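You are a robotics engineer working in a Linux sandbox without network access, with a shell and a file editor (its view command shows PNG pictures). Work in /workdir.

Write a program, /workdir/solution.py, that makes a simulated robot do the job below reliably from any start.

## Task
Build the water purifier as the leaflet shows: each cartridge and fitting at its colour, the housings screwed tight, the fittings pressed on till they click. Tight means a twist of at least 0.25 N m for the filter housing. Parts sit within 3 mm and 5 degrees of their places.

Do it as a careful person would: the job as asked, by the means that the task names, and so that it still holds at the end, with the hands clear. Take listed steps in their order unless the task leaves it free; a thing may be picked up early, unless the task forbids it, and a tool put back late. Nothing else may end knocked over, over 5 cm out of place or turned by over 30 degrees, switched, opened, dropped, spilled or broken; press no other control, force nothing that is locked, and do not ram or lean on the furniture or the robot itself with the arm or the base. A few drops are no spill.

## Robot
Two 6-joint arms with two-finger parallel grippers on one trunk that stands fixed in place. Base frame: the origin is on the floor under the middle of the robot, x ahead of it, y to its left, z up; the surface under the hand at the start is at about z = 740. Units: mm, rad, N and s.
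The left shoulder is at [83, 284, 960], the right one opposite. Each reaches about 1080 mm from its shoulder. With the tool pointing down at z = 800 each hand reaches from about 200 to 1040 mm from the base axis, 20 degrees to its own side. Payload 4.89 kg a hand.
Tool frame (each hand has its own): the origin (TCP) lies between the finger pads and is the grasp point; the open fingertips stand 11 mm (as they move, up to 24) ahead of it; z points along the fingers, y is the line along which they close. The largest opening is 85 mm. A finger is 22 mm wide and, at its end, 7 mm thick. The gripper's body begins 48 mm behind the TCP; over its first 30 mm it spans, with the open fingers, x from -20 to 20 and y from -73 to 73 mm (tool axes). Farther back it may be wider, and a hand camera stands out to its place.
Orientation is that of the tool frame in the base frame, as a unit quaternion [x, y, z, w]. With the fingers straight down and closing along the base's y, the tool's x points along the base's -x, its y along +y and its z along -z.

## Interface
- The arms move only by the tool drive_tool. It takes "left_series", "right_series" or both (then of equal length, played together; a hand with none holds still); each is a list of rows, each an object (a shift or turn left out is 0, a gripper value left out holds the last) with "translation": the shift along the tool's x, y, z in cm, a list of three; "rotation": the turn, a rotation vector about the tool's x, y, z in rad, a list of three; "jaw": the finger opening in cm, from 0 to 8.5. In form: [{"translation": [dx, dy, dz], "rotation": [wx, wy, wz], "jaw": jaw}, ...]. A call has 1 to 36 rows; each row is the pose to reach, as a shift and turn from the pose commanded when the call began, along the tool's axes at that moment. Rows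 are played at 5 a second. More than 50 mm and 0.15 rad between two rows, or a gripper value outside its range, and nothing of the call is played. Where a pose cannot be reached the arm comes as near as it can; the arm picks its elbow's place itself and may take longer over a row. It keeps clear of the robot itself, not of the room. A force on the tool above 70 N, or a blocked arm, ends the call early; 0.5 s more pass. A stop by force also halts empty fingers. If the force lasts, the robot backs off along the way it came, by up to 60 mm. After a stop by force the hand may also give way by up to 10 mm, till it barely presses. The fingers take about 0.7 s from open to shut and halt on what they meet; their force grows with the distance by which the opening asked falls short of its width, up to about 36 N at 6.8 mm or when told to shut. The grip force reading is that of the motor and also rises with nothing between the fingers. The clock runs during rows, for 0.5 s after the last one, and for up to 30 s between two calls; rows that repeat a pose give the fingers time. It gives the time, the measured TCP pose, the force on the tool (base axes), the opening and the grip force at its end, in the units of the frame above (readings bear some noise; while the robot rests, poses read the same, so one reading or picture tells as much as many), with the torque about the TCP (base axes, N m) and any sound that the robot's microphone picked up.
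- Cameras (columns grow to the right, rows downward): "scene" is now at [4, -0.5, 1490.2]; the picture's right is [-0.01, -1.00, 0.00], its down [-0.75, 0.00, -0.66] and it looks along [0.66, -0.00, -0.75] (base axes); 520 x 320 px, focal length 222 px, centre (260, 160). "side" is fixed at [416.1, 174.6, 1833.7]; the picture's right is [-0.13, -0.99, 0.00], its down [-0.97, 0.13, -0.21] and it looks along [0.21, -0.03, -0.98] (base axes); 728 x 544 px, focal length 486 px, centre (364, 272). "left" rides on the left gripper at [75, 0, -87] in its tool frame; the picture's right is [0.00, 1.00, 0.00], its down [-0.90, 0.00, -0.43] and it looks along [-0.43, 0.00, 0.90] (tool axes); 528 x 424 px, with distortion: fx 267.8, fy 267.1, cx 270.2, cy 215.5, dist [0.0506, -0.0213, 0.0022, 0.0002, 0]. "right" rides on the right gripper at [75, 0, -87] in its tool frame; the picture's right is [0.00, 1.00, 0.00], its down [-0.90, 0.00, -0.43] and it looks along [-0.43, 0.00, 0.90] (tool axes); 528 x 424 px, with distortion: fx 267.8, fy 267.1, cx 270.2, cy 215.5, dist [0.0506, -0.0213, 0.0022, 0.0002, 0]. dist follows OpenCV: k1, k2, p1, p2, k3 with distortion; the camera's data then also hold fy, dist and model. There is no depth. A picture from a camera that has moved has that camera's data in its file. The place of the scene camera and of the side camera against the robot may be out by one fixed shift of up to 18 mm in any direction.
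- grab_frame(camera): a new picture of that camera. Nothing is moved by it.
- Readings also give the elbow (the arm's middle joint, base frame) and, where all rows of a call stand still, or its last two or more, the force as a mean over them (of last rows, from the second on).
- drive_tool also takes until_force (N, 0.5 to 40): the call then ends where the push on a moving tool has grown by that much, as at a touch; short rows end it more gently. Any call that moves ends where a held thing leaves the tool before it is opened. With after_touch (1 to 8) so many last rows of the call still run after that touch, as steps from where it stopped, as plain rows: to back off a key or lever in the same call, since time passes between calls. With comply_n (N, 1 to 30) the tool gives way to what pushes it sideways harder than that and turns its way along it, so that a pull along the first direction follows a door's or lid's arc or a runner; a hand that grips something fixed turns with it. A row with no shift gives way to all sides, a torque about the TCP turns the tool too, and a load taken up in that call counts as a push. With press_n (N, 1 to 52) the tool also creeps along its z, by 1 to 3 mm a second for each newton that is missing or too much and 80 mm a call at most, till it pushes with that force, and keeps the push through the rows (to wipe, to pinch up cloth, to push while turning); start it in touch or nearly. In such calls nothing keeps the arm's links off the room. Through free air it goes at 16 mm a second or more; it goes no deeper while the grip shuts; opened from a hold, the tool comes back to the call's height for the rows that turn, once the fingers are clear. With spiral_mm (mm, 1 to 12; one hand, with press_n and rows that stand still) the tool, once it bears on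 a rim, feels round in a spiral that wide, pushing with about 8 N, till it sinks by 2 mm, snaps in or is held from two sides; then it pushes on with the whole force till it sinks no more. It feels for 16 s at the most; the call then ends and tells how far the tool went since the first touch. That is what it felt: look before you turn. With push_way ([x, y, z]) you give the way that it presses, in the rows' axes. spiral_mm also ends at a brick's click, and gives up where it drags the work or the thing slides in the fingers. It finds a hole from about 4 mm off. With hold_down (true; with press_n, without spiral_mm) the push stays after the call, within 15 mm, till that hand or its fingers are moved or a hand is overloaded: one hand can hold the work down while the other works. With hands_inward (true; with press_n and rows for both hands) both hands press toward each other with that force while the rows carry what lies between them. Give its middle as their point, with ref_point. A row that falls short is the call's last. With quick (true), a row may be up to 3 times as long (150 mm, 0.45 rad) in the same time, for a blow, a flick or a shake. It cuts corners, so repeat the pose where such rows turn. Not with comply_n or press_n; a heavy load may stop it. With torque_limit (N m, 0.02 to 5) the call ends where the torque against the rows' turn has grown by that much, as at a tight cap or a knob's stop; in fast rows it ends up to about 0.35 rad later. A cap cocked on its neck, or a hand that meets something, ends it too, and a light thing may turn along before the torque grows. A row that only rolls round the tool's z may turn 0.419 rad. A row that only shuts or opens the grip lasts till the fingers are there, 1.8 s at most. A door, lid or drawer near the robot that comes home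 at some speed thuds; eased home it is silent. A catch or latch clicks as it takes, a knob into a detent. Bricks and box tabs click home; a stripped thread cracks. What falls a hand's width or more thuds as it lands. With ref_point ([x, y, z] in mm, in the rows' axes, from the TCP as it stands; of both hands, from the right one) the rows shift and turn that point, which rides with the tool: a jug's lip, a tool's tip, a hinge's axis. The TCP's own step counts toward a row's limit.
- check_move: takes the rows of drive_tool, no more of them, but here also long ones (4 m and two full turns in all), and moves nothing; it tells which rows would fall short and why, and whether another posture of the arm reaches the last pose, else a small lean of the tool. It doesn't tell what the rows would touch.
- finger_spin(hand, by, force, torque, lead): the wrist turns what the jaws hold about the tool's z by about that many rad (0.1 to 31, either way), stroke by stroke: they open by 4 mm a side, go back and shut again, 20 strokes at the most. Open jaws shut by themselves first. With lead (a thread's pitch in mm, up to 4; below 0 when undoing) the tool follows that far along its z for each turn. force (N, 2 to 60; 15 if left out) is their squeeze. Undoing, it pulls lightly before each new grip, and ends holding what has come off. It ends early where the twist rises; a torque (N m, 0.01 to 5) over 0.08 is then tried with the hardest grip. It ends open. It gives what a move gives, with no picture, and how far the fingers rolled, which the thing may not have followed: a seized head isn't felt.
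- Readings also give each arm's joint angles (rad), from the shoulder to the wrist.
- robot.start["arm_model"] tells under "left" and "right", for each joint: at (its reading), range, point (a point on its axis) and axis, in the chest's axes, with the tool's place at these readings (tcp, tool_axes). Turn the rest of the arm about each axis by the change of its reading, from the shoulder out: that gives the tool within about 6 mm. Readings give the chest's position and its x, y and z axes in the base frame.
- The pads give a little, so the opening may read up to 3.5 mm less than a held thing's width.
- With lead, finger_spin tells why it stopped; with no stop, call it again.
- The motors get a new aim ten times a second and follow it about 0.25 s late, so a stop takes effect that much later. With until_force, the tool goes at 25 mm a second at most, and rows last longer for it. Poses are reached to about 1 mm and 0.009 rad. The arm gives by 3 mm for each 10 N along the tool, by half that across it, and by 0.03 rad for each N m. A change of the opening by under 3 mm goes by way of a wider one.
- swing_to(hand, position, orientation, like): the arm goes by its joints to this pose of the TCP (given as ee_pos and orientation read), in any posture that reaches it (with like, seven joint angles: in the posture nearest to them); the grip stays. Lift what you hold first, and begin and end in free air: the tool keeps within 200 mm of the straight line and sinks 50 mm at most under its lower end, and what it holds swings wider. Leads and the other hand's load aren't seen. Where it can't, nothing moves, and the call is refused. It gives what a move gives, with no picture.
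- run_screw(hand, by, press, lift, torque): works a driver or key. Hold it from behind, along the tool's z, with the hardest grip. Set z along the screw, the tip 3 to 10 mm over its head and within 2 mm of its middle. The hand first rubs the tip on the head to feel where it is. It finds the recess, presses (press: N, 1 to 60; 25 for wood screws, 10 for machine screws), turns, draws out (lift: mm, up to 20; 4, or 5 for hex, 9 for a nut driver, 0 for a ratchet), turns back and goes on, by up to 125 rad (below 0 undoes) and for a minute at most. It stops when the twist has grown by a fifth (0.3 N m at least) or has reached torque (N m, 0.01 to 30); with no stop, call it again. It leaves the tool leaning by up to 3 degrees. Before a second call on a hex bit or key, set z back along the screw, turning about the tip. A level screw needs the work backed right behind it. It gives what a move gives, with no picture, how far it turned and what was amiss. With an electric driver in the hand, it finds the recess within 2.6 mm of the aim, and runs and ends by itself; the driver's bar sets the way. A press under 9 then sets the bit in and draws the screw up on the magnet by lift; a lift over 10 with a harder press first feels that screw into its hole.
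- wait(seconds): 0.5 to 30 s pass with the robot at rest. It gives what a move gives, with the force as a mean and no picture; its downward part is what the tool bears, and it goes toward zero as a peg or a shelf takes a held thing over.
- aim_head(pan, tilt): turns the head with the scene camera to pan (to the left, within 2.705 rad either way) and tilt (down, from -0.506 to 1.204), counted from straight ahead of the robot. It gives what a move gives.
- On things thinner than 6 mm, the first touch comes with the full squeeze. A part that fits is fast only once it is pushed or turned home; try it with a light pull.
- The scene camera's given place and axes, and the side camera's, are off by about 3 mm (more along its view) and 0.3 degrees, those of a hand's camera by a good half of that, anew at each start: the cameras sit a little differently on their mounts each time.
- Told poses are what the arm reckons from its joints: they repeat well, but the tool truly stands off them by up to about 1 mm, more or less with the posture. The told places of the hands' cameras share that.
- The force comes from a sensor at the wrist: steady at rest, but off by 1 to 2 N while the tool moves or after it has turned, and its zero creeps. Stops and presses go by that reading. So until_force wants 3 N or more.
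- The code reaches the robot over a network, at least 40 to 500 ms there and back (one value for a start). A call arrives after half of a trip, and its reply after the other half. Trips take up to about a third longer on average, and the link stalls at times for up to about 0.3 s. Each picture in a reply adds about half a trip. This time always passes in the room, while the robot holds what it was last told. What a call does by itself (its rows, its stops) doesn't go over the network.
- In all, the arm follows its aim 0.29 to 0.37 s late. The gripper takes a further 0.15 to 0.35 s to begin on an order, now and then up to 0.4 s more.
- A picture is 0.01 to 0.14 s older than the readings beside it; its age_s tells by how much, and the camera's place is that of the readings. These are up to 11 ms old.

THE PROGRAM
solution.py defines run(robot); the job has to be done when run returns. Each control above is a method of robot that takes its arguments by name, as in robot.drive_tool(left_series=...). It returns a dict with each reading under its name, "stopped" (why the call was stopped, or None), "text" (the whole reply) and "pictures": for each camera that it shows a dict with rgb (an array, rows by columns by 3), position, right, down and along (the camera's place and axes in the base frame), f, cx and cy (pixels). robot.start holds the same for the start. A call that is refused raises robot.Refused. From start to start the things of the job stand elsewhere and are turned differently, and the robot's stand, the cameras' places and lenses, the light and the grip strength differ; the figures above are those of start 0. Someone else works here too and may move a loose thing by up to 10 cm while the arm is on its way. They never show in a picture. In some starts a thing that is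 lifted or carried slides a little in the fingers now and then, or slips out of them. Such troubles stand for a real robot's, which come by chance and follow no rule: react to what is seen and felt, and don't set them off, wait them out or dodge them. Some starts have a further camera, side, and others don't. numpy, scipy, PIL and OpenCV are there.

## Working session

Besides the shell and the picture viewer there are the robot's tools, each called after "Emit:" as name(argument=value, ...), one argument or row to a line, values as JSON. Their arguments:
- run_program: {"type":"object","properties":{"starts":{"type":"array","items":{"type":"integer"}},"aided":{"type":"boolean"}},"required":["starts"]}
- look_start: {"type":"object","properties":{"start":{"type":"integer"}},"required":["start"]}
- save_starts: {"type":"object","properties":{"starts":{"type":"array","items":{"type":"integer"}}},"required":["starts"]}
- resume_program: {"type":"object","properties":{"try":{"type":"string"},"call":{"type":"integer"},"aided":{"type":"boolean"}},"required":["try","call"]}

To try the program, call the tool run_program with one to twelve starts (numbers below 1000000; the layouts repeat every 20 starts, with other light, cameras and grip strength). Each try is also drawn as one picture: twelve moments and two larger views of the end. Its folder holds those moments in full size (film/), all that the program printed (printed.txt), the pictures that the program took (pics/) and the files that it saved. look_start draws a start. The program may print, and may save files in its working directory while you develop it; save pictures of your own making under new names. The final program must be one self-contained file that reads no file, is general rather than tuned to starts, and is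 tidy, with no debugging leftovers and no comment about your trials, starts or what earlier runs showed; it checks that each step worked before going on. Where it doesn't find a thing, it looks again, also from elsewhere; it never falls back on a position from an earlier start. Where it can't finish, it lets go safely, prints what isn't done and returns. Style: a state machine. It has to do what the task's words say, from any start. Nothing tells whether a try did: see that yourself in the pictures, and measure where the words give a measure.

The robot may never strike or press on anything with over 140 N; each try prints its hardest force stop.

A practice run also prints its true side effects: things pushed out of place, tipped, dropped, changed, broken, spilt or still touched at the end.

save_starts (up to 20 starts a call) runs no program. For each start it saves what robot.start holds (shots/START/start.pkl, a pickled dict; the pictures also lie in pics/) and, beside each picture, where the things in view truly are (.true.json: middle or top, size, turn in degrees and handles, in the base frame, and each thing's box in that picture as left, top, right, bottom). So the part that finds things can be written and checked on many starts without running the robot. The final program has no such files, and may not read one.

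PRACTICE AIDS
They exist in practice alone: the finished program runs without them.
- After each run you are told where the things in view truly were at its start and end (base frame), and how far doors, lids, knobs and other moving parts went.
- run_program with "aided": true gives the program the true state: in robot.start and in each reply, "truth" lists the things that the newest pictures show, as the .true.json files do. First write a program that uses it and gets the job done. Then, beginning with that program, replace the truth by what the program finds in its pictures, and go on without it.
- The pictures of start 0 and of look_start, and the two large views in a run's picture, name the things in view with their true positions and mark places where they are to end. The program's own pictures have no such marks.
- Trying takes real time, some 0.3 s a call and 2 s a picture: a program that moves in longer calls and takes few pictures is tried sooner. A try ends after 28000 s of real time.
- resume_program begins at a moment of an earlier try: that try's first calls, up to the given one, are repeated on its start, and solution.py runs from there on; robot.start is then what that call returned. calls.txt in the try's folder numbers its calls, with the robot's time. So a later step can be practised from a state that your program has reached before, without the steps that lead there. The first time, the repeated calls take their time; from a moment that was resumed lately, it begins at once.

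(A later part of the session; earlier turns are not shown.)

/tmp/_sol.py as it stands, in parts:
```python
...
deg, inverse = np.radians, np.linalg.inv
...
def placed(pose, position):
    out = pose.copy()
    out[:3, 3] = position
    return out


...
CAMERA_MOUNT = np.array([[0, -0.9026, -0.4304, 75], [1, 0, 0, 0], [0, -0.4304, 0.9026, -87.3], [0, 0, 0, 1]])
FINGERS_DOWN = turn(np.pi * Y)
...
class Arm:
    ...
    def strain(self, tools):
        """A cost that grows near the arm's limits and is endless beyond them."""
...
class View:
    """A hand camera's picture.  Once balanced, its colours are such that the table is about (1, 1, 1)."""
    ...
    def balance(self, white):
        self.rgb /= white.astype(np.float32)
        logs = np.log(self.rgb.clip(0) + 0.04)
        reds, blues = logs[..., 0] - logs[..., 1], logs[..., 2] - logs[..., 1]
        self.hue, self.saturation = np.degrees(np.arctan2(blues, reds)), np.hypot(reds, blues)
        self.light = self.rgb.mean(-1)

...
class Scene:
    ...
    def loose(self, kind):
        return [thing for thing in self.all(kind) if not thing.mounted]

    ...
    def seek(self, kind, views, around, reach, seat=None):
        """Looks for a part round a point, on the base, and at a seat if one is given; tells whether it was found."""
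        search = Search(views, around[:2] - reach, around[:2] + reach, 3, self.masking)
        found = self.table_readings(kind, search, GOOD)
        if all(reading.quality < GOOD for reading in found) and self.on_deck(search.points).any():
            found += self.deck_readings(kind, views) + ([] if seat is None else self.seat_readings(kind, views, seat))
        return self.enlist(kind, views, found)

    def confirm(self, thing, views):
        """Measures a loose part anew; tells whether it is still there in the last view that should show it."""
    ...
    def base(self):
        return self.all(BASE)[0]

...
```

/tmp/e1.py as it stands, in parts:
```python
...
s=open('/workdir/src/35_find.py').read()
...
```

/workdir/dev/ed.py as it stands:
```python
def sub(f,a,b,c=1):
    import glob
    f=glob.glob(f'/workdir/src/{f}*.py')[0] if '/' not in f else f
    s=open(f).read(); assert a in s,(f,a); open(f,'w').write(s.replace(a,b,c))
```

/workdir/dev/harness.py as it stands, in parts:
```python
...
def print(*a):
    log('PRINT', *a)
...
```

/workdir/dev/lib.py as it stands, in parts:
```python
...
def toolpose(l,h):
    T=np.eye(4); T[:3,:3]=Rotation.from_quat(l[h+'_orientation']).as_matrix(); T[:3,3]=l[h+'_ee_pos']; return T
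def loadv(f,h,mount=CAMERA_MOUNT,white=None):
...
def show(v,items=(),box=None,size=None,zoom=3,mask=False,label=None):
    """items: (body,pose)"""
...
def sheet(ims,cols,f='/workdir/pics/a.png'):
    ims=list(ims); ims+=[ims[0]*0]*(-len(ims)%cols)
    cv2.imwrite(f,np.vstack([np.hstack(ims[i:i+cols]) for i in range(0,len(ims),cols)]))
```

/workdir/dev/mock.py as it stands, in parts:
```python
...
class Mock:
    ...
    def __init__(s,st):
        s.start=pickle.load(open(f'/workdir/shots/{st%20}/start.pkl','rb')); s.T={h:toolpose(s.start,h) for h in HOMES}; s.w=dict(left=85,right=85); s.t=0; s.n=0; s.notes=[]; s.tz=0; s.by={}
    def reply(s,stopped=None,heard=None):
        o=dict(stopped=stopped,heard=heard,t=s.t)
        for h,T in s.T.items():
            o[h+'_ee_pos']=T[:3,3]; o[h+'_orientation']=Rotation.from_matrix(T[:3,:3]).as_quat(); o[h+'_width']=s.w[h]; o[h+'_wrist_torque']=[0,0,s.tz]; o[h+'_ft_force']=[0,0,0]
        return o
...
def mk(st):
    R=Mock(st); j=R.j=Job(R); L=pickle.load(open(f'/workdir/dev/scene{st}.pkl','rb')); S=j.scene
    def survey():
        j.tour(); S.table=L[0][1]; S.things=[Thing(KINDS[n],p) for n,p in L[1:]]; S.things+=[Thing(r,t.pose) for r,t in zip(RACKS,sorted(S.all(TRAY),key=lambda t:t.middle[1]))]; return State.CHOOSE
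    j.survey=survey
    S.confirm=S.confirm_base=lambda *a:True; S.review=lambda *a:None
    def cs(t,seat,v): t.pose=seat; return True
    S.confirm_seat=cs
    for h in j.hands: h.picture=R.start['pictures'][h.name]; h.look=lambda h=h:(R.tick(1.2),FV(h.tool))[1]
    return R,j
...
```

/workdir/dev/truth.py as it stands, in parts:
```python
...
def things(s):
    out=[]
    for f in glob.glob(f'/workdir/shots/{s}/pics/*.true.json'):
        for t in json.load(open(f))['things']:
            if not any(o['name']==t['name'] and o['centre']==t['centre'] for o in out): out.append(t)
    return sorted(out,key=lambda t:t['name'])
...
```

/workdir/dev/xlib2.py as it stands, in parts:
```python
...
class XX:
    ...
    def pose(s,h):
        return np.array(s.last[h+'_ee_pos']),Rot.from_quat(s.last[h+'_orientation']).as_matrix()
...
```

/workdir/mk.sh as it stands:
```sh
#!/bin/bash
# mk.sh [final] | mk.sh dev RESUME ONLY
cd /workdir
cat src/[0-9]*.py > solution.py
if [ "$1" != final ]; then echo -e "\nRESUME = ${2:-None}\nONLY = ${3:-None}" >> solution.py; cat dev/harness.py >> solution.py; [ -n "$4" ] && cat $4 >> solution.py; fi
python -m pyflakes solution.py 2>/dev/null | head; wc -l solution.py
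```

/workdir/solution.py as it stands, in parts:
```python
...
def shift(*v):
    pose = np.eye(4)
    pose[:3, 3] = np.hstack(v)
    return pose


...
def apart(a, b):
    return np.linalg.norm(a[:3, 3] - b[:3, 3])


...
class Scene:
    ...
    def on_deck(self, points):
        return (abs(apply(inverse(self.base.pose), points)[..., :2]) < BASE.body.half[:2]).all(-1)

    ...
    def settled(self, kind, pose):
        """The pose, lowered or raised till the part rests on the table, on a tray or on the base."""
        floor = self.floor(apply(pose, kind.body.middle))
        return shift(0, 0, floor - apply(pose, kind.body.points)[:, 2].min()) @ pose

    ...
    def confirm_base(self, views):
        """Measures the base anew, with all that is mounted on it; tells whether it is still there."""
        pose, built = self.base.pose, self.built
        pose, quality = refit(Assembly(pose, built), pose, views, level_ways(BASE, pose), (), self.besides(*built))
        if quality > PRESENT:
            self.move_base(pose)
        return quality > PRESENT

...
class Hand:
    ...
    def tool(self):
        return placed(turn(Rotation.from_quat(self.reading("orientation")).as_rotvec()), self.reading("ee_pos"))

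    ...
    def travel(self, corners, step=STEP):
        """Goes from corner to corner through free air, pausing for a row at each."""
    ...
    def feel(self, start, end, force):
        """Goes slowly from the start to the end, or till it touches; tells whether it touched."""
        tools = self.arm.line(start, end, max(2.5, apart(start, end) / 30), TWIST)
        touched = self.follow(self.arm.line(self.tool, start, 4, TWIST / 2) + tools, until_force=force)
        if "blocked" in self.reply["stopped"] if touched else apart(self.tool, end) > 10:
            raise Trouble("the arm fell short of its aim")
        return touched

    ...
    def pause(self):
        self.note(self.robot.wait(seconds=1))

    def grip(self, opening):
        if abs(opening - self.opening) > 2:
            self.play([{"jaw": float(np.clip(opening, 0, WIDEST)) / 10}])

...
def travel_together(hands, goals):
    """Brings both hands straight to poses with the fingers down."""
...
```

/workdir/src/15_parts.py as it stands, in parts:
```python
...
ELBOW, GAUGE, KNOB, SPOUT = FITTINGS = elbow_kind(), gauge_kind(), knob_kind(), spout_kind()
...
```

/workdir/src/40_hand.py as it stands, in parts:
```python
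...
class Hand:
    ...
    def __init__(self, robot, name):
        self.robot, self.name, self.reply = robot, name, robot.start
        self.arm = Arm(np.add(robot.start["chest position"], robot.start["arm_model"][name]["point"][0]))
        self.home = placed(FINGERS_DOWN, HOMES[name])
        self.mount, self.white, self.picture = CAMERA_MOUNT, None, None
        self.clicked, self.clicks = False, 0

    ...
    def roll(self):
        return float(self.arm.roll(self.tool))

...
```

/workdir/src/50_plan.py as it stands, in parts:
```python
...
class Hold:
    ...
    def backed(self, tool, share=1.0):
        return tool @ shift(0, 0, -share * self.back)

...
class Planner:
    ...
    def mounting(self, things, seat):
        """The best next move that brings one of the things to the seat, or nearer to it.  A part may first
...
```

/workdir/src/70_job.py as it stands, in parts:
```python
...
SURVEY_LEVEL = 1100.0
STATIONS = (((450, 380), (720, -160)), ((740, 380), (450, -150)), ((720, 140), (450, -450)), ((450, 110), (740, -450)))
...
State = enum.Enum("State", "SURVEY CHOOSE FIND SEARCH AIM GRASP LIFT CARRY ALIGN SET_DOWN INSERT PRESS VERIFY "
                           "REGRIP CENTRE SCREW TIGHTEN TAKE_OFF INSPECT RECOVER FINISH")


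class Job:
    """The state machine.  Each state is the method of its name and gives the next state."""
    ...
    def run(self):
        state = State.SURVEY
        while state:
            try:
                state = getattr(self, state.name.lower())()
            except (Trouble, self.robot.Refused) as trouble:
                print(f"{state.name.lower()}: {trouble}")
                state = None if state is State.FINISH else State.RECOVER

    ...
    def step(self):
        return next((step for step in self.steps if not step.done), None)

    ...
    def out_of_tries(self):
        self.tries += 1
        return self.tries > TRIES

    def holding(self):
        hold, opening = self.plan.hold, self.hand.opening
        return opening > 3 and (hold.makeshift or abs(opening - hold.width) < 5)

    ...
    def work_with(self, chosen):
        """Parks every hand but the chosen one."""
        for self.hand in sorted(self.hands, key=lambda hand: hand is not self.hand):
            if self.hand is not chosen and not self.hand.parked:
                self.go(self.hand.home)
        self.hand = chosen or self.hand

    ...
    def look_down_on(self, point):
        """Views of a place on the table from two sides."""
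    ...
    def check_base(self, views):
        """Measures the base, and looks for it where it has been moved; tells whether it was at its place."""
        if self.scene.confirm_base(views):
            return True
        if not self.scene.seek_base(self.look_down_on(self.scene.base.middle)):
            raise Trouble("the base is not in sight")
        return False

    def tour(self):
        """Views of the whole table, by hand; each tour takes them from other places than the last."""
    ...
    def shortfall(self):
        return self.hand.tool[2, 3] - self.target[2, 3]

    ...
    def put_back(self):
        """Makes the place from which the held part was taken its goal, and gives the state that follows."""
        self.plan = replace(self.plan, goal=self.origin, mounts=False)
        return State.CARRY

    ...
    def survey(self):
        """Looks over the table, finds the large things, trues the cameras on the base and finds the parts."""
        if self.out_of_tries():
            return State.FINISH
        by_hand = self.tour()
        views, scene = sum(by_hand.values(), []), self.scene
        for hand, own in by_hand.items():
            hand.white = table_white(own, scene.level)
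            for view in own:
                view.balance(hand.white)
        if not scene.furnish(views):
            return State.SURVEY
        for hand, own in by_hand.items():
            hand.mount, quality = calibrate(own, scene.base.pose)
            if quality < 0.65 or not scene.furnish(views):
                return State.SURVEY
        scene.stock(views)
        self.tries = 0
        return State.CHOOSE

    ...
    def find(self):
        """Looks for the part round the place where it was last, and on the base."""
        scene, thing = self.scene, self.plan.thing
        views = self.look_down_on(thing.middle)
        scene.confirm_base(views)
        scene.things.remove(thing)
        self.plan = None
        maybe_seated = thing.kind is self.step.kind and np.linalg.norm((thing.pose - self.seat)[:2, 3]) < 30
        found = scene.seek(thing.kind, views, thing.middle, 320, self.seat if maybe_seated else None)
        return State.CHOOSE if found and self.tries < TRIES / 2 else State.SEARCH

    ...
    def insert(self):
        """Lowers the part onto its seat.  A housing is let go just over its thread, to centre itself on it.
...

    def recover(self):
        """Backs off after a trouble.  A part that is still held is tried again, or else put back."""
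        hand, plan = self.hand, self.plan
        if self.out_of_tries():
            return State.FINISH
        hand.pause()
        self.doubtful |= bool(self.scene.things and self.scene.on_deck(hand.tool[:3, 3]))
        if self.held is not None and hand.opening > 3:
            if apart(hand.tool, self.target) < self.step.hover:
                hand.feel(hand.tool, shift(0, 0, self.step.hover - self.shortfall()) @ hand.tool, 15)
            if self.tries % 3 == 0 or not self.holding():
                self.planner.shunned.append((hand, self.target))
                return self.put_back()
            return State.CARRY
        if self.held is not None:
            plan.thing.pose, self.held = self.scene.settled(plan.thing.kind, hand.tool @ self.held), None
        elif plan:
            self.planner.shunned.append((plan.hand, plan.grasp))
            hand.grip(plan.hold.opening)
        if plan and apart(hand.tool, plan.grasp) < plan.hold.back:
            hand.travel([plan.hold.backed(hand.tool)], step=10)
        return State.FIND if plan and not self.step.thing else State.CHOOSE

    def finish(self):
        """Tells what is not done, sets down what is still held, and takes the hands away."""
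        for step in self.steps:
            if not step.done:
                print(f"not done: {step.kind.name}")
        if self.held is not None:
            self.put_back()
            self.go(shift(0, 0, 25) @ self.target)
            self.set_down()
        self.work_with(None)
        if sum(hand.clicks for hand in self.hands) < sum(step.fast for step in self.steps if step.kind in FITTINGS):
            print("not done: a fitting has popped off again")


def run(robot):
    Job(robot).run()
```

```bash
cd /workdir; sed -n 1,208p src/30_view.py | head -90; sed -n 130,378p src/35_find.py
```

```text
# ------------------------------------------------------------------ pictures and fitting

def straightened(picture):
    """A picture's pixels without the lens's distortion, the mask of those that exist, and its lens."""
    lens = np.array([[picture["f"], 0, picture["cx"]], [0, picture.get("fy", picture["f"]), picture["cy"]], [0, 0, 1]])
    rgb = picture["rgb"].astype(np.float32)
    maps = cv2.initUndistortRectifyMap(lens, np.array(picture.get("dist", np.zeros(5))), None, lens,
                                       rgb.shape[1::-1], cv2.CV_32FC1)
    exists = cv2.remap(np.ones(rgb.shape[:2], np.uint8), *maps, cv2.INTER_NEAREST)
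    return cv2.remap(rgb, *maps, cv2.INTER_CUBIC, borderMode=cv2.BORDER_REPLICATE), exists, lens


def grown(mask, by):
    return cv2.dilate(mask, np.ones((2 * by + 1, 2 * by + 1), np.uint8), borderValue=1)


class View:
    """A hand camera's picture.  Once balanced, its colours are such that the table is about (1, 1, 1)."""

    def __init__(self, picture, tool, opening, mount):
        rgb, exists, self.lens = straightened(picture)
        self.rgb = cv2.GaussianBlur(rgb, (0, 0), 0.7)
        self.tool = tool
        self.remount(mount)
        fingers = self.cover([apply(tool, piece) for piece in finger_pieces(opening)])
        self.free = 1 - grown(fingers | (1 - exists), 3)
        self.hue = self.saturation = self.light = None

    def remount(self, mount):
        pose = self.tool @ mount
        self.eye, self.matrix = pose[:3, 3], self.lens @ inverse(pose)[:3]

    def taken_from(self, tool):
        """The view as it would be from another pose, which holds true of what rides with the hand."""
        view = copy.copy(self)
        view.eye, view.matrix = apply(tool @ inverse(self.tool), self.eye), self.matrix @ self.tool @ inverse(tool)
        view.tool = tool
        return view

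    def balance(self, white):
        self.rgb /= white.astype(np.float32)
        logs = np.log(self.rgb.clip(0) + 0.04)
        reds, blues = logs[..., 0] - logs[..., 1], logs[..., 2] - logs[..., 1]
        self.hue, self.saturation = np.degrees(np.arctan2(blues, reds)), np.hypot(reds, blues)
        self.light = self.rgb.mean(-1)

    def project(self, points):
        q = apply(self.matrix, points)
        return q[..., :2] / np.maximum(q[..., 2:], 1)

    @staticmethod
    def sample(image, pixels):
        flat = pixels.reshape(-1, 2).astype(np.float32)
        grid = np.resize(flat, (len(flat) // 1024 + 1, 1024, 2))
        values = cv2.remap(image, grid, None, cv2.INTER_LINEAR)
        return values.reshape(-1, *image.shape[2:])[:len(flat)].reshape(pixels.shape[:-1] + image.shape[2:])

    def shows(self, points):
        return self.sample(self.free, self.project(points)) > 0

    def cover(self, pieces):
        mask = np.zeros(self.rgb.shape[:2], np.uint8)
        for piece in pieces:
            corners = np.round(np.clip(self.project(piece), -3000, 3000) * 8).astype(np.int32)
            cv2.fillConvexPoly(mask, cv2.convexHull(corners), 1, shift=3)
        return mask

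    def normals(self, rows):
        """The pixels of edge rows and their outward normals in the picture."""
        pixels = self.project(rows[:, :3])
        along = self.project(rows[:, :3] + 0.2 * rows[:, 3:6]) - pixels
        normals = unit(np.stack([along[:, 1], -along[:, 0]], 1))
        out = self.project(rows[:, :3] + 0.2 * rows[:, 6:9]) - pixels
        return pixels, normals * np.where((normals * out).sum(1) < 0, -1, 1)[:, None]


def table_white(views, table):
    """The commonest colour on the table top, which is the table's own grey."""
    points = np.mgrid[500:1100:10, -650:650:10, table:table + 1].reshape(3, -1).T
    pixels = np.vstack([view.sample(view.rgb, view.project(points))[view.shows(points)] for view in views])
    chroma = np.log(pixels.clip(1))
    chroma -= chroma.mean(1, keepdims=True)
    mode = np.median(chroma, 0)
    for share in (50, 40, 30, 30):
        unlikeness = np.linalg.norm(chroma - mode, axis=1)
        alike = unlikeness <= np.percentile(unlikeness, share)
        mode = np.median(chroma[alike], 0)
    return np.exp(mode) * np.median(pixels[alike])
def with_heading(kind, pose, views):
    """A standing gauge's heading shows only in its red needle, which rests at -135 degrees.
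    Where glare hides the needle, the heading stays as it was."""
    if kind is not GAUGE or pose[2, 2] < 0.95:
        return pose
    redness, dial = np.zeros(360), [hoops(radius, kind.body.height, count=360) for radius in range(3, 10)]
    for view in (view for view in views if view.shows(apply(pose, dial)).all()):
        centred = fit(kind.body, pose, [view], freedom([X, Y]), (3, 2))[0]
        redness += view.sample(view.rgb, view.project(apply(centred, dial))).mean(0) @ (1, -0.7, -0.3)
    redness = np.mean([np.roll(redness, k) for k in range(-6, 7)], axis=0)
    plain = redness.max() > np.roll(redness, -redness.argmax())[40:-40].max() + 0.04
    return pose @ turn(deg(redness.argmax() + 135) * Z) if plain else pose


class Assembly:
    """The base and all that is mounted on it, to be fitted as one body."""
    middle = BASE.body.middle

    def __init__(self, pose, things):
        self.things = [Thing(thing.kind, inverse(pose) @ thing.pose) for thing in things]

    def edges(self, eye):
        seen = []
        for thing in self.things:
            rows = moved_edges(thing.pose, thing.kind.body.edges(apply(inverse(thing.pose), eye)))
            seen.append(rows[~hidden_by([other for other in self.things[1:] if other is not thing], rows[:, :3], eye)])
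        return np.vstack(seen)


def sits_at(kind, pose, seat, slack=1):
    """A housing may stand farther aside, since the fingers will centre it on its thread."""
    offsets, lean = ((8, 8, 5.5), deg(8)) if kind is HOUSING else (3, deg(5))
    return max(np.linalg.norm((pose - seat)[:3, 3] / offsets), angle_between(pose[:3, 2], seat[:3, 2]) / lean) < slack


def shows_through(bung, view):
    """Tells whether the top of a seated bung shows through the housing over it."""
    return fit(BUNG_TOP, bung.pose, [view], freedom([X, Y]), (4, 2.5, 2))[1] > 0.45


class Scene:
    """What stands where on the table."""

    def __init__(self):
        self.level = 740.0
        self.table = None
        self.things = []

    def all(self, kind):
        return [thing for thing in self.things if thing.kind is kind]

    def loose(self, kind):
        return [thing for thing in self.all(kind) if not thing.mounted]

    def besides(self, *things):
        return [thing for thing in self.things if thing not in things]

    @property
    def masking(self):
        """The things on which no part is looked for."""
        return [thing for thing in self.things if thing.kind not in (TRAY, *RACKS)]

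    def margin(self, points):
        """How far points are inside the stretch of the table on which things stand."""
        local = apply(inverse(self.table), points)
        return np.minimum(local[..., 0], TABLE_HALF_WIDTH - 30 - abs(local[..., 1]))

    def from_wall(self, points):
        """A wall may stand just beyond the table's left end."""
        return TABLE_HALF_WIDTH + 30 - apply(inverse(self.table), points)[..., 1]

    def on_tray(self, points, inside):
        return np.any([(abs(apply(inverse(tray.pose), points)[..., :2]) < TRAY_HALF - inside).all(-1)
                       for tray in self.all(TRAY)], axis=0)

    def on_deck(self, points):
        return (abs(apply(inverse(self.base.pose), points)[..., :2]) < BASE.body.half[:2]).all(-1)

    def floor(self, points):
        return self.level + np.maximum(TRAY_FLOOR * self.on_tray(points, 3), DECK * self.on_deck(points))

    def settled(self, kind, pose):
        """The pose, lowered or raised till the part rests on the table, on a tray or on the base."""
        floor = self.floor(apply(pose, kind.body.middle))
        return shift(0, 0, floor - apply(pose, kind.body.points)[:, 2].min()) @ pose

    def furniture(self, kind, search, others):
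        """The pose of a large thing, or None."""
        fits = [fit(kind.body, pose, search.views, level_ways(kind, pose), (8, 4, 2), others)
                for score, pose in search.guesses(kind, shift(0, 0, self.level), 2) if score > 0.3]
        pose, quality = max(fits, key=lambda entry: entry[1], default=(None, 0))
        return pose if quality > 0.3 else None

    def furnish(self, views):
        """Finds the table, the base, the leaflet and the trays; tells whether all were found."""
        search, self.things = Search(views, *WORK_AREA, 5), []
        self.table = self.furniture(TABLE, search, ())
        for kind in (BASE, LEAFLET, TRAY, TRAY):
            pose = self.furniture(kind, search, self.things)
            if pose is not None:
                self.things.append(Thing(kind, pose))
                search.leave_out(self.things[-1])
        trays = sorted(self.all(TRAY), key=lambda tray: tray.middle[1])
        self.things += [Thing(rack, tray.pose) for rack, tray in zip(RACKS, trays)]
        return self.table is not None and len(self.things) == 6

    def stock(self, views):
        """Finds all loose parts on the table and the trays afresh."""
        self.things = [thing for thing in self.things if thing.kind not in KIT or self.on_deck(thing.middle)]
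        search = Search(views, *WORK_AREA, 3, self.masking)
        for kind, count in KIT.items():
            for _ in range(count - len(self.all(kind))):
                if self.enlist(kind, views, self.table_readings(kind, search, kind.least + 0.1)):
                    search.leave_out(self.things[-1])

    def guesses(self, kind, search, rests, allowed, raised=0.0):
        """Scores and poses by colour alone, of a part that rests on what is under it, or so far over the table."""
        lift, count = shift(0, 0, self.level + max(raised, 2)), 8 if kind is SPOUT else 2 if raised else 3
        return [(score, pose if raised else self.settled(kind, pose))
                for rest in rests for score, pose in search.guesses(kind, lift @ rest, count, allowed)]

    def readings(self, kind, views, guesses, good):
        """Fits a part from the better guesses.  Where no fit on level ground is good, it may lean on something."""
        enough, found = 0.6 * max([0.5] + [score for score, _ in guesses]), []
        starts = [(score, start) for score, pose in guesses if score >= enough for start in variants(kind, pose)]
        for score, start in starts:
            pose, quality = measure(kind, start, views, self.things)
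            found.append(Reading(quality + 0.5 * score, quality, pose))
        ranked = sorted(zip(found, starts), key=lambda entry: -entry[0].merit)
        for _, (score, start) in ranked[:8] if all(reading.quality < good for reading in found) else ():
            pose, quality = measure_aslant(kind, shift(0, 0, 6) @ start, views, self.things)
            found.append(Reading(quality - 0.12 + 0.5 * score, quality - 0.12, pose))
        return found

    def table_readings(self, kind, search, good):
        """Readings on the table and the trays, where most parts stand.
        Only on a tray can a spout stand, or a ring lie on rails."""
        standing, *tipped = kind.resting()
        on_table, on_tray = self.margin(search.points) > 0, self.on_tray(search.points, 25)
        guesses = self.guesses(kind, search, [standing], on_tray if kind is SPOUT else on_table)
        if kind is RING:
            guesses += self.guesses(kind, search, [standing], on_tray, RAIL_TOP)
        found = self.readings(kind, search.views, guesses, good)
        if kind.small or all(reading.quality < good for reading in found):
            lying = self.readings(kind, search.views, self.guesses(kind, search, tipped, on_table), good)
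            found += [replace(reading, merit=reading.merit - 0.1 * kind.small) for reading in lying]
        return found

    def deck_readings(self, kind, views):
        """Readings on the base, on a boss or on a cartridge.  A spout finds no rest there."""
        around = self.base.middle[:2]
        known = [thing for thing in self.things if thing.kind in KIT and not (kind.small and thing.kind in CARTRIDGES)]
        search = Search(views, around - 150, around + 150, 3, known)
        heights = () if kind is SPOUT else (DECK, BOSS_TOP, BOSS_TOP + CARTRIDGES[0].body.height)
        guesses = [self.guesses(kind, search, kind.resting(), self.on_deck(search.points), z) for z in heights]
        return self.readings(kind, views, sum(guesses, []), GOOD)

    def seat_readings(self, kind, views, seat):
        """Readings at a part's seat, upright or leaning."""
        return self.readings(kind, views, [(0.6, seat @ turn(lean)) for lean in (0 * Z, *deg(8) * circle(6))], GOOD)

    def enlist(self, kind, views, readings):
        """Adds a part by the best of the readings that are good enough; tells whether there was one.
        Any thin streak looks somewhat like a spout, which therefore needs merit too."""
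        fair = [r for r in readings if r.quality > kind.least and (kind is not SPOUT or r.merit > 0.75)]
        if fair:
            best = max(fair, key=lambda reading: reading.merit)
            self.things.append(Thing(kind, with_heading(kind, best.pose, views)))
        return bool(fair)

    def seek(self, kind, views, around, reach, seat=None):
        """Looks for a part round a point, on the base, and at a seat if one is given; tells whether it was found."""
        search = Search(views, around[:2] - reach, around[:2] + reach, 3, self.masking)
        found = self.table_readings(kind, search, GOOD)
        if all(reading.quality < GOOD for reading in found) and self.on_deck(search.points).any():
            found += self.deck_readings(kind, views) + ([] if seat is None else self.seat_readings(kind, views, seat))
        return self.enlist(kind, views, found)

    def confirm(self, thing, views):
        """Measures a loose part anew; tells whether it is still there in the last view that should show it."""
        kind, pose, others = thing.kind, thing.pose, self.besides(thing)
        views = [view for view in views if self.in_sight(thing, view) > 0.3] or views
        if kind.small:
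            pose, quality = measure(kind, pose, views, others)
            rivals = [measure(kind, other, views, others) for other in postures(kind, pose) if 0.2 < quality < 0.8]
            pose = max([(pose, quality + 0.1), *rivals], key=lambda entry: entry[1])[0]
        body, unlikely = kind.seen_at(pose).body, all_ways(kind, pose) if len(views) > 1 else ()
        pose, quality = refit(body, pose, views, level_ways(kind, pose), unlikely, others)
        there = min(quality, fit(body, pose, views[-1:], level_ways(kind, pose), (2,), others)[1]) > kind.least
        if there:
            thing.pose = with_heading(kind, max(pose, self.settled(kind, pose), key=lambda p: p[2, 3]), views)
        return there

    def in_sight(self, thing, view):
        """The share of the thing that nothing else hides in the view."""
        points = apply(thing.pose, thing.kind.body.points[::5])
        return (view.shows(points) & ~hidden_by(self.besides(thing), points, view.eye)).mean()

    def review(self, view, target):
        """Follows up the loose parts near the target that the view shows plainly."""
        for thing in self.besides(target):
            near = thing.kind in KIT and not thing.mounted and apart(thing.pose, target.pose) < 220
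            plain = near and self.in_sight(thing, view) > 0.85
            if plain and measure(thing.kind, thing.pose, [view], self.besides(thing))[1] < 0.25:
                self.things.remove(thing)
                if not self.seek(thing.kind, [view], thing.middle, 130):
                    self.things.append(thing)

    @property
    def base(self):
        return self.all(BASE)[0]

    @property
    def spout_peg(self):
        return apply(self.all(RACKS[0])[0].pose, (*SPOUT_PEG, TRAY_FLOOR))

    @property
    def built(self):
        return [self.base] + [thing for thing in self.things if thing.mounted]

    def move_base(self, pose):
        move = pose @ inverse(self.base.pose)
        for thing in self.built:
            thing.pose = move @ thing.pose

    def confirm_base(self, views):
        """Measures the base anew, with all that is mounted on it; tells whether it is still there."""
        pose, built = self.base.pose, self.built
        pose, quality = refit(Assembly(pose, built), pose, views, level_ways(BASE, pose), (), self.besides(*built))
        if quality > PRESENT:
            self.move_base(pose)
        return quality > PRESENT

    def seek_base(self, views):
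        around = self.base.middle[:2]
        pose = self.furniture(BASE, Search(views, around - 320, around + 320, 5), ())
        if pose is not None:
            self.move_base(pose)
        return pose is not None

    def confirm_seat(self, thing, seat, views):
        """Tells whether the views show the part at the seat, and if so takes its measured pose.
        A bung that lies askew in its hole looks much like a seated one, so it has to fit well."""
        kind = thing.kind
        pose, quality = refit(kind.body, seat, views, level_ways(kind, seat), all_ways(kind, seat), self.besides(thing))
        sits = quality > kind.least + 0.22 * (kind is BUNG) and sits_at(kind, pose, seat)
        if sits:
            thing.pose = pose
        return sits
```

```bash
cd /workdir; cat > dev/frompics.py <<'E'
import sys; sys.path.insert(0,'/workdir/dev')
from lib import *
import json
class FakeRobot:
    class Refused(Exception): pass
    def __init__(s,st): s.start=pickle.load(open(f'/workdir/shots/{st%20}/start.pkl','rb'))
def load(run,name):
    p=json.load(open(f'/workdir/runs/{run}/pics/{name}.json')); p['rgb']=cv2.imread(f'/workdir/runs/{run}/pics/{name}.png')[:,:,::-1]
    C=np.eye(4); C[:3,:3]=Rotation.from_matrix(np.array([p['right'],p['down'],p['along']]).T).as_matrix(); C[:3,3]=p['position']
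    return p,C
def names(run): return sorted(os.path.basename(f)[:-4] for f in glob.glob(f'/workdir/runs/{run}/pics/*.png'))
class Replay:
    def __init__(s,run):
        s.run=run; s.j=j=Job(FakeRobot(int(run.split('start')[1]))); s.hands={h.name:h for h in j.hands}
        N=[n for n in names(run) if n.endswith(('left','right'))]
        first=[n for n in N if not n.startswith('000')][:8]; s.told={}
        views={h:[] for h in j.hands}
        for n in first:
            h=s.hands[n.split('_')[1]]; p,C=load(run,n); h.picture=p
            if h.name not in s.told: s.told[h.name]=inverse(placed(FINGERS_DOWN,(*STATIONS[0][j.hands.index(h)],SURVEY_LEVEL)))@C
            views[h].append(View(p,C@inverse(CAMERA_MOUNT),85,h.mount))
        j.tour=lambda:views
        print(j.survey())
    def view(s,n,opening):
        h=s.hands[n.split('_')[1]]; p,C=load(s.run,n); v=View(p,C@inverse(CAMERA_MOUNT),opening,h.mount); v.balance(h.white); return v
    def put(s,name,T,opening=85):
        h=s.hands[name]; h.reply=dict(h.reply); h.reply.update({name+'_ee_pos':T[:3,3],name+'_orientation':Rotation.from_matrix(T[:3,:3]).as_quat(),name+'_width':opening})
    def build(s,upto):
        j=s.j; S=j.scene
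        for st in j.steps[:upto]:
            t=S.loose(st.kind)[0]; st.turned=19; t.pose=S.base.pose@st.seat; t.mounted=True; st.thing=t; st.done=True
E
cat > /tmp/a305.py <<'E'
import sys; sys.path.insert(0,'/workdir/dev')
from frompics import *
print(names('045_start305')[:14])
R=Replay('045_start305'); j=R.j; S=j.scene; R.build(14)
print('level',S.level,'base',S.base.pose[:3,3])
sp=S.loose(SPOUT)[0]; print(sp.pose); S.things.remove(sp)
vs=[R.view(n,46) for n in('422_right','424_right')]
print(S.seek(SPOUT,vs,sp.middle,320)); sp=S.loose(SPOUT)[0]; print(sp.pose)
R.put('left',R.hands['left'].home); R.put('right',vs[-1].tool,46)
p=j.planner.mounting([sp],j.seat); print(p.cost,p.hand.name,p.mounts,p.hold.width,p.hold.makeshift,p.hold.back,'\n',p.hold.pose,'\n',p.grasp,'\n',p.goal)
v2=[R.view(n,p.hold.opening) for n in('428_right','430_right')]
print('tool',v2[-1].tool,'\nbacked',p.hold.backed(p.grasp))
print(S.confirm(sp,v2[:1]),sp.pose); print(S.confirm(sp,v2),sp.pose); print(p.grasp)
h=p.hand; print('roll',h.arm.roll(p.grasp),h.arm.strain(p.grasp),h.arm.strain(p.hold.backed(p.grasp)))
pickle.dump((sp.pose,p.grasp),open('/tmp/sp.pkl','wb'))
sheet([show(v,[(SPOUT.body,sp.pose)],size=500) for v in v2],2)
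E
python /tmp/a305.py
```

```text
['000_left', '000_right', '000_scene', '000_side', '002_left', '003_right', '005_left', '006_right', '009_left', '010_right', '012_left', '013_right', '018_left', '021_left']
State.CHOOSE
level 740.0 base [564.95 -45.89 740.  ]
[[   0.06    1.     -0.07  586.39]
 [  -1.      0.06   -0.   -321.13]
 [   0.      0.07    1.    744.66]
 [   0.      0.      0.      1.  ]]
True
[[   0.21    0.48   -0.85  612.49]
 [  -0.28   -0.81   -0.52 -337.7 ]
 [  -0.94    0.35   -0.04  757.97]
 [   0.      0.      0.      1.  ]]
9.625261939358223 right False 7.0 True 35.035453868920406 
 [[ -0.04  -0.35   0.94 -21.95]
 [ -0.01  -0.94  -0.35   8.22]
 [  1.    -0.02   0.04  66.41]
 [  0.     0.     0.     1.  ]] 
 [[  -0.87   -0.5     0.    555.1 ]
 [  -0.5     0.87   -0.   -372.76]
 [  -0.     -0.     -1.    778.87]
 [   0.      0.      0.      1.  ]] 
 [[   0.21    0.48   -0.85  756.85]
 [  -0.28   -0.81   -0.52 -487.79]
 [  -0.94    0.35   -0.04  768.43]
 [   0.      0.      0.      1.  ]]
tool [[   0.57    0.54    0.62  516.08]
 [   0.44   -0.84    0.33 -387.93]
 [   0.7     0.09   -0.71  838.62]
 [   0.      0.      0.      1.  ]] 
backed [[  -0.87   -0.5     0.    555.1 ]
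 [  -0.5     0.87   -0.   -372.76]
 [  -0.     -0.     -1.    813.91]
 [   0.      0.      0.      1.  ]]
True [[   0.22    0.49   -0.84  612.29]
 [  -0.28   -0.8    -0.54 -336.39]
 [  -0.94    0.35   -0.04  772.43]
 [   0.      0.      0.      1.  ]]
True [[   0.21    0.5    -0.84  612.29]
 [  -0.13   -0.84   -0.53 -336.53]
 [  -0.97    0.22   -0.11  772.5 ]
 [   0.      0.      0.      1.  ]]
[[  -0.85   -0.52   -0.01  556.02]
 [  -0.52    0.84    0.15 -375.89]
 [  -0.07    0.14   -0.99  788.14]
 [   0.      0.      0.      1.  ]]
roll 0.811682094568614 0.0 0.0
```

Emit:
save_starts(
  starts=[300,305],
)

```text
shots/300: start.pkl, pics/000_scene.true.json, pics/000_right.true.json, pics/000_left.true.json, pics/000_side.true.json
shots/305: start.pkl, pics/000_scene.true.json, pics/000_right.true.json, pics/000_left.true.json, pics/000_side.true.json
```

```bash
cd /workdir; python - <<'E'
import re
s=open('dev/frompics.py').read()
s=s.replace("shots/{st%20}/","shots/{st}/")
s=s.replace("            if h.name not in s.told: s.told[h.name]=inverse(placed(FINGERS_DOWN,(*STATIONS[0][j.hands.index(h)],SURVEY_LEVEL)))@C\n","            s.told[h.name]=inverse(h.tool)@load(run,'000_'+h.name)[1]\n")
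s=s.replace("C@inverse(CAMERA_MOUNT)","C@inverse(s.told[h.name])")
open('dev/frompics.py','w').write(s)
E
python /tmp/a305.py
```

```text
['000_left', '000_right', '000_scene', '000_side', '002_left', '003_right', '005_left', '006_right', '009_left', '010_right', '012_left', '013_right', '018_left', '021_left']
State.CHOOSE
level 740.0 base [565.66 -45.25 740.  ]
[[   0.08    0.99   -0.07  586.68]
 [  -1.      0.08   -0.01 -320.8 ]
 [   0.      0.07    1.    744.66]
 [   0.      0.      0.      1.  ]]
True
[[   0.05    0.52   -0.85  613.83]
 [  -0.07   -0.85   -0.52 -337.04]
 [  -1.      0.09    0.    753.46]
 [   0.      0.      0.      1.  ]]
16.536180237494136 right False 19 False 99.72807211055769 
 [[ -0.71   0.     0.71 -17.11]
 [  0.     1.     0.     0.  ]
 [ -0.71   0.    -0.71  40.11]
 [  0.     0.     0.     1.  ]] 
 [[   0.57    0.52    0.64  578.85]
 [   0.42   -0.85    0.32 -356.72]
 [   0.7     0.09   -0.7   770.51]
 [   0.      0.      0.      1.  ]] 
 [[   0.71    0.71   -0.05  587.71]
 [  -0.71    0.71   -0.05 -320.46]
 [  -0.      0.07    1.    744.66]
 [   0.      0.      0.      1.  ]]
tool [[   0.57    0.54    0.62  515.29]
 [   0.44   -0.84    0.33 -389.07]
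 [   0.7     0.09   -0.71  839.09]
 [   0.      0.      0.      1.  ]] 
backed [[   0.57    0.52    0.64  515.51]
 [   0.42   -0.85    0.32 -388.32]
 [   0.7     0.09   -0.7   840.76]
 [   0.      0.      0.      1.  ]]
True [[   0.05    0.54   -0.84  613.76]
 [  -0.07   -0.84   -0.54 -335.33]
 [  -1.      0.09    0.    753.46]
 [   0.      0.      0.      1.  ]]
True [[   0.05    0.53   -0.85  612.57]
 [  -0.07   -0.84   -0.53 -336.86]
 [  -1.      0.09    0.    753.46]
 [   0.      0.      0.      1.  ]]
[[   0.57    0.53    0.63  577.85]
 [   0.43   -0.84    0.33 -357.  ]
 [   0.7     0.09   -0.7   770.51]
 [   0.      0.      0.      1.  ]]
roll -2.298381041126651 0.05467128747138348 0.6229725039541493
```

View /workdir/pics/a.png

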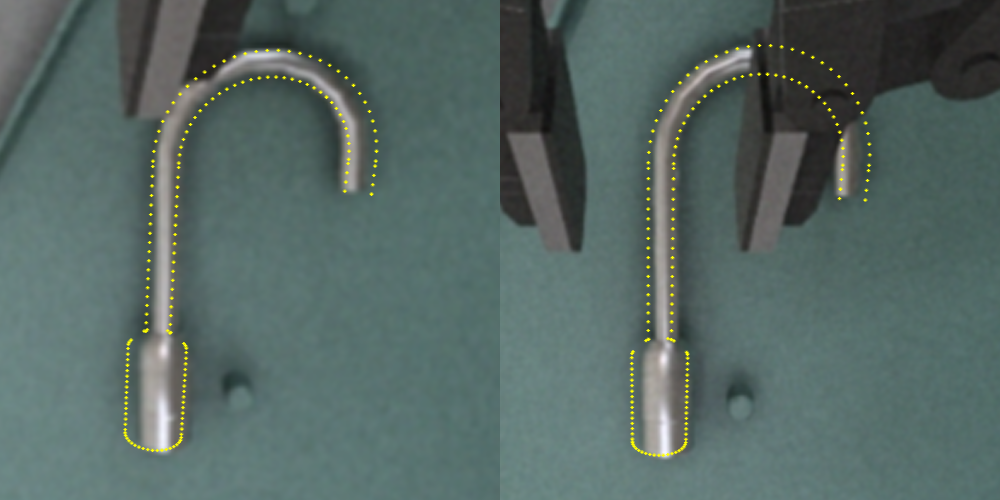

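```bash
cd /workdir; cat runs/045_start300/printed.txt | cut -c1-200; ls runs/045_start300/pics/*.png | tail -70 | xargs -n1 basename | tr '\n' ' '
```

```text
done: sealing ring
done: sealing ring
done: sealing ring
done: sediment cartridge
done: carbon cartridge
done: membrane cartridge
done: top bung
done: top bung
done: top bung
carry: stopped in row 8 (left hand): the held thing left the tool; the commanded pose is now the measured one
the housing bears 0.81 N m
done: filter housing
the housing bears 0.86 N m
done: filter housing
not done: filter housing
not done: tap knob
not done: pressure gauge
not done: spout
not done: inlet elbow
239_left.png 241_left.png 245_left.png 248_left.png 281_left.png 284_left.png 286_left.png 288_left.png 290_left.png 292_left.png 294_left.png 296_left.png 298_left.png 304_left.png 306_left.png 310_left.png 313_left.png 347_left.png 349_left.png 351_left.png 354_left.png 355_right.png 357_left.png 358_right.png 360_left.png 361_right.png 363_left.png 364_right.png 368_left.png 370_left.png 373_left.png 374_right.png 376_left.png 377_right.png 379_left.png 380_right.png 382_left.png 383_right.png 387_left.png 389_left.png 392_left.png 393_right.png 395_left.png 396_right.png 398_left.png 399_right.png 401_left.png 402_right.png 406_left.png 408_left.png 411_left.png 412_right.png 414_left.png 415_right.png 417_left.png 418_right.png 420_left.png 421_right.png 425_left.png 427_left.png 430_left.png 431_right.png 433_left.png 434_right.png 436_left.png 437_right.png 439_left.png 440_right.png 443_left.png 446_left.png 
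```

View /workdir/runs/045_start300/film.png

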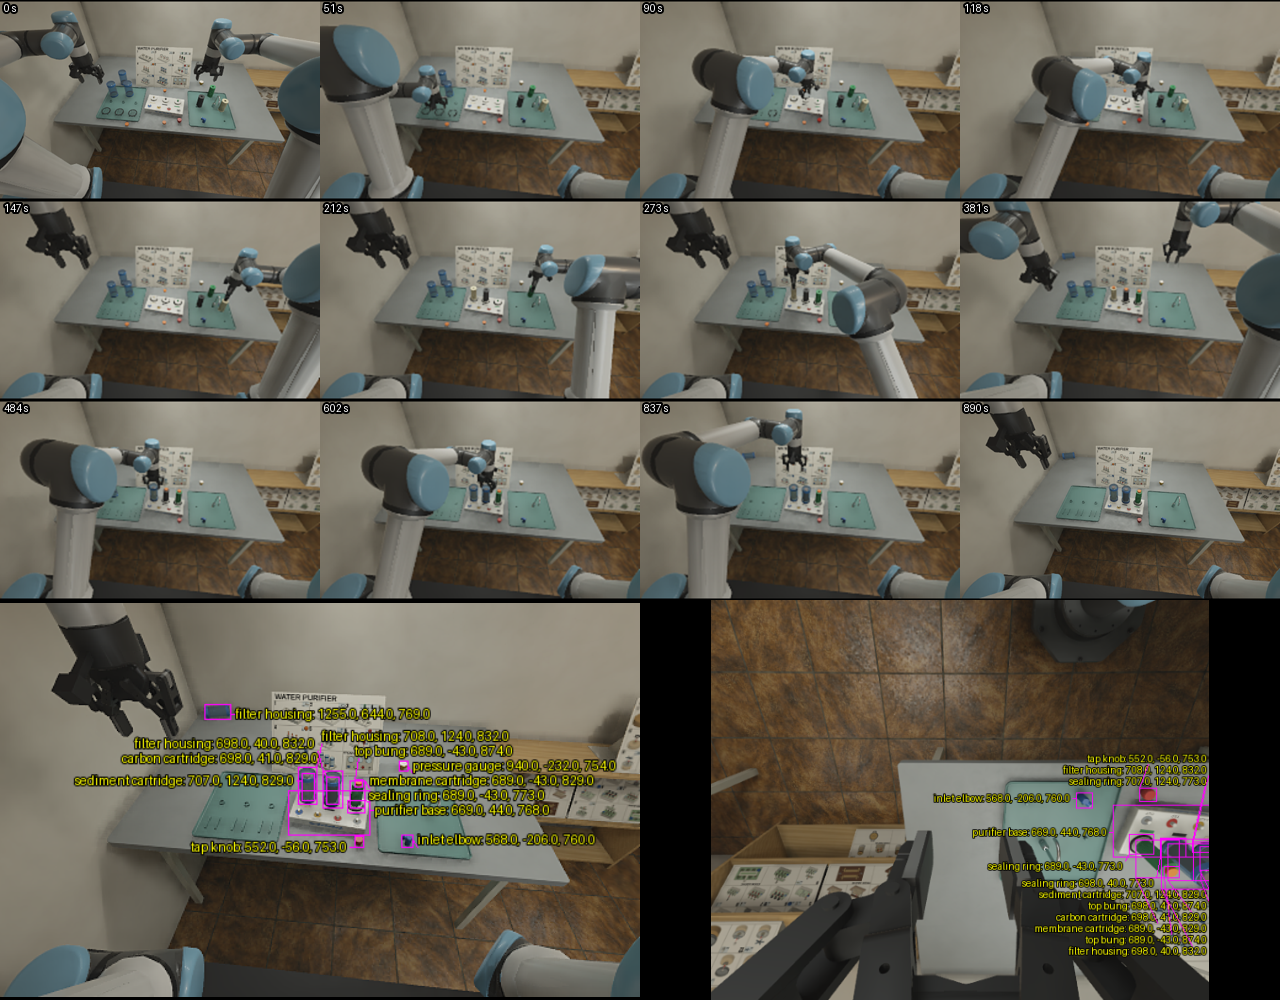

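```bash
cd /workdir; cat dev/slips.py dev/ed.py; python - <<'E'
import sys; sys.path.insert(0,'dev')
from ed import sub
sub('70','''"REGRIP CENTRE SCREW TIGHTEN TAKE_OFF INSPECT RECOVER FINISH")
''','''"REGRIP CENTRE SCREW TIGHTEN TAKE_OFF INSPECT BACK_OFF RECOVER FINISH")
AFTER_TROUBLE = {State.SURVEY: State.SURVEY, State.BACK_OFF: State.RECOVER, State.FINISH: None}
''')
sub('70','''state = None if state is State.FINISH else State.RECOVER''','''state = AFTER_TROUBLE.get(state, State.BACK_OFF)''')
sub('70','''        if self.out_of_tries():
            return State.FINISH
        by_hand = self.tour()''','''        if self.out_of_tries():
            travel_together(self.hands, [hand.home for hand in self.hands])
            return State.FINISH
        by_hand = self.tour()''')
sub('70','''        scene, thing = self.scene, self.plan.thing
        views = self.look_down_on(thing.middle)
        scene.confirm_base(views)
        scene.things.remove(thing)
        self.plan = None
''','''        scene, thing, self.plan = self.scene, self.plan.thing, None
        views = self.look_down_on(thing.middle)
        scene.confirm_base(views)
        scene.things.remove(thing)
''')
s=open('src/70_job.py').read()
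a=s.index('    def recover(self):'); b=s.index('    def finish(self):')
s=s[:a]+'''    def back_off(self):
        """After a trouble, raises a held part clear of its goal, or draws the empty fingers back."""
        hand, plan = self.hand, self.plan
        hand.pause()
        self.doubtful |= bool(self.scene.on_deck(hand.tool[:3, 3]))
        if self.held is not None and hand.opening <= 3:
            plan.thing.pose, self.held = self.scene.settled(plan.thing.kind, hand.tool @ self.held), None
        elif self.held is None and plan and plan.hand is hand:
            self.planner.shunned.append((hand, plan.grasp))
            hand.grip(plan.hold.opening)
        if self.held is not None:
            if apart(hand.tool, self.target) < self.step.hover:
                hand.feel(hand.tool, shift(0, 0, self.step.hover - self.shortfall()) @ hand.tool, 15)
        elif plan and apart(hand.tool, plan.grasp) < plan.hold.back - 10:
            hand.travel([plan.hold.backed(hand.tool, 1 - apart(hand.tool, plan.grasp) / plan.hold.back)], step=10)
        return State.RECOVER

    def recover(self):
        """A part that is still held is tried again or put back, and one that is not is looked for.
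        After a trouble with no part at hand, the hands start anew from their homes."""
        if self.out_of_tries():
            return State.FINISH
        if self.held is not None and self.holding() and self.tries % 3:
            return State.CARRY
        if self.held is not None:
            self.planner.shunned.append((self.hand, self.target))
            return self.put_back()
        if not self.plan:
            self.work_with(None)
        return State.FIND if self.plan and not self.step.thing else State.CHOOSE

'''+s[b:]
open('src/70_job.py','w').write(s)
E
./mk.sh final; python dev/lint.py; awk 'length>120' solution.py; cat dev/story.py
```

```text
SLIPS = ((3,4,5),(0,1,2,6,7,8,6,7,8),(9,10,11),(12,13),(14,15))
def sub(f,a,b,c=1):
    import glob
    f=glob.glob(f'/workdir/src/{f}*.py')[0] if '/' not in f else f
    s=open(f).read(); assert a in s,(f,a); open(f,'w').write(s.replace(a,b,c))
2208 solution.py
undefined self top
ok
import re,sys,glob
for a in sys.argv[1:]:
  for f in sorted(glob.glob(f'/workdir/runs/{a}*/log.txt')):
    print('==',f.split('/')[-2]); cur=[]; name=''
    def flush(ok):
        s=' '.join(cur)
        if re.search('!|FIND|SEARCH|DETOUR|CENTRE',s): print('  ',name,first,s[:900],ok)
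        cur.clear()
    for l in open(f):
        m=re.match(r'([A-Z_]+) \[(.*?)\] call (\d+)',l)
        if m:
            if not cur: first=m[3]; cur.append(':')
            name=m[2]
            if m[1] in('FIND','SEARCH','CENTRE','INSPECT'): cur.append(m[1]+m[3])
        elif l.startswith('PRINT done'): flush('OK')
        elif l.startswith('PRINT') and 'not done' not in l: cur.append('!'+re.sub(r'stopped in row.*?: |; the comm.*|the ','',l[6:].strip())[:50]+'!')
        elif 'plan ' in l: m=re.search(r'plan (\w).*cost ([\d.]+) .*lean (\S+) (\w+)',l); cur.append(f'{m[1]}{float(m[2]):.0f}({m[3]}){"DETOUR"*(m[4]!="mount")}')
        elif 'Traceback' in l: cur.append('!CRASH')
    flush('FAILED')
```

```bash
cd /workdir; python - <<'E'
import sys; sys.path.insert(0,'dev')
from ed import sub
sub('70','self.check_base([self.overview]) else State.RECOVER','self.check_base([self.overview]) else State.BACK_OFF')
E
./mk.sh dev
```

```text
2322 solution.py
```

Emit:
run_program(
  starts=[305],
)

```text
start 305: the program ran to its end; ended at 779 s after 393 calls; force stops 0; side effects: none; picture: runs/047_start305/film.png
truly, at the start (base frame, mm): purifier base middle [566.0, -45.0, 768.0], turned 0.0 degrees; sealing ring middle [483.0, 380.0, 754.0], turned -90.0 degrees; sediment cartridge middle [536.0, -408.0, 789.0], turned -101.0 degrees; top bung middle [401.0, 239.0, 750.0], turned -29.0 degrees; sealing ring middle [483.0, 290.0, 754.0], turned -90.0 degrees; carbon cartridge middle [568.0, -231.0, 789.0], turned -108.0 degrees; top bung middle [398.0, 313.0, 750.0], turned -145.0 degrees; sealing ring middle [483.0, 200.0, 754.0], turned -90.0 degrees; membrane cartridge middle [644.0, -277.0, 789.0], turned 51.0 degrees; top bung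 middle [569.0, 88.0, 750.0], turned 107.0 degrees; filter housing middle [791.0, 371.0, 797.0], turned -148.0 degrees; filter housing middle [662.0, 318.0, 801.0], turned 144.0 degrees; filter housing middle [659.0, 193.0, 801.0], turned -34.0 degrees; inlet elbow middle [677.0, -211.0, 760.0], turned 47.0 degrees; pressure gauge middle [759.0, -413.0, 755.0], turned -85.0 degrees; tap knob middle [421.0, -328.0, 757.0], turned -57.0 degrees
truly, at the end (base frame, mm): purifier base middle [565.0, -44.0, 768.0], turned 1.0 degrees; sealing ring middle [565.0, -14.0, 773.0], turned -135.0 degrees; sediment cartridge middle [481.0, -15.0, 829.0], turned -56.0 degrees; top bung middle [649.0, -14.0, 874.0], turned -61.0 degrees; sealing ring middle [481.0, -15.0, 773.0], turned -119.0 degrees; carbon cartridge middle [566.0, -15.0, 829.0], turned -93.0 degrees; top bung middle [566.0, -15.0, 874.0], turned -175.0 degrees; sealing ring middle [649.0, -14.0, 773.0], turned -105.0 degrees; membrane cartridge middle [649.0, -13.0, 829.0], turned 82.0 degrees; top bung middle [481.0, -15.0, 874.0], turned 109.0 degrees; filter housing middle [649.0, -13.0, 832.0], turned 176.0 degrees; filter housing middle [565.0, -14.0, 832.0], turned 106.0 degrees; filter housing middle [481.0, -15.0, 832.0], turned -41.0 degrees; inlet elbow middle [461.0, -85.0, 789.0], turned -1.0 degrees; pressure gauge middle [532.0, -85.0, 787.0], turned 1.0 degrees; tap knob middle [600.0, -84.0, 786.0], turned -71.0 degrees
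END t=779.0 left=[]
```

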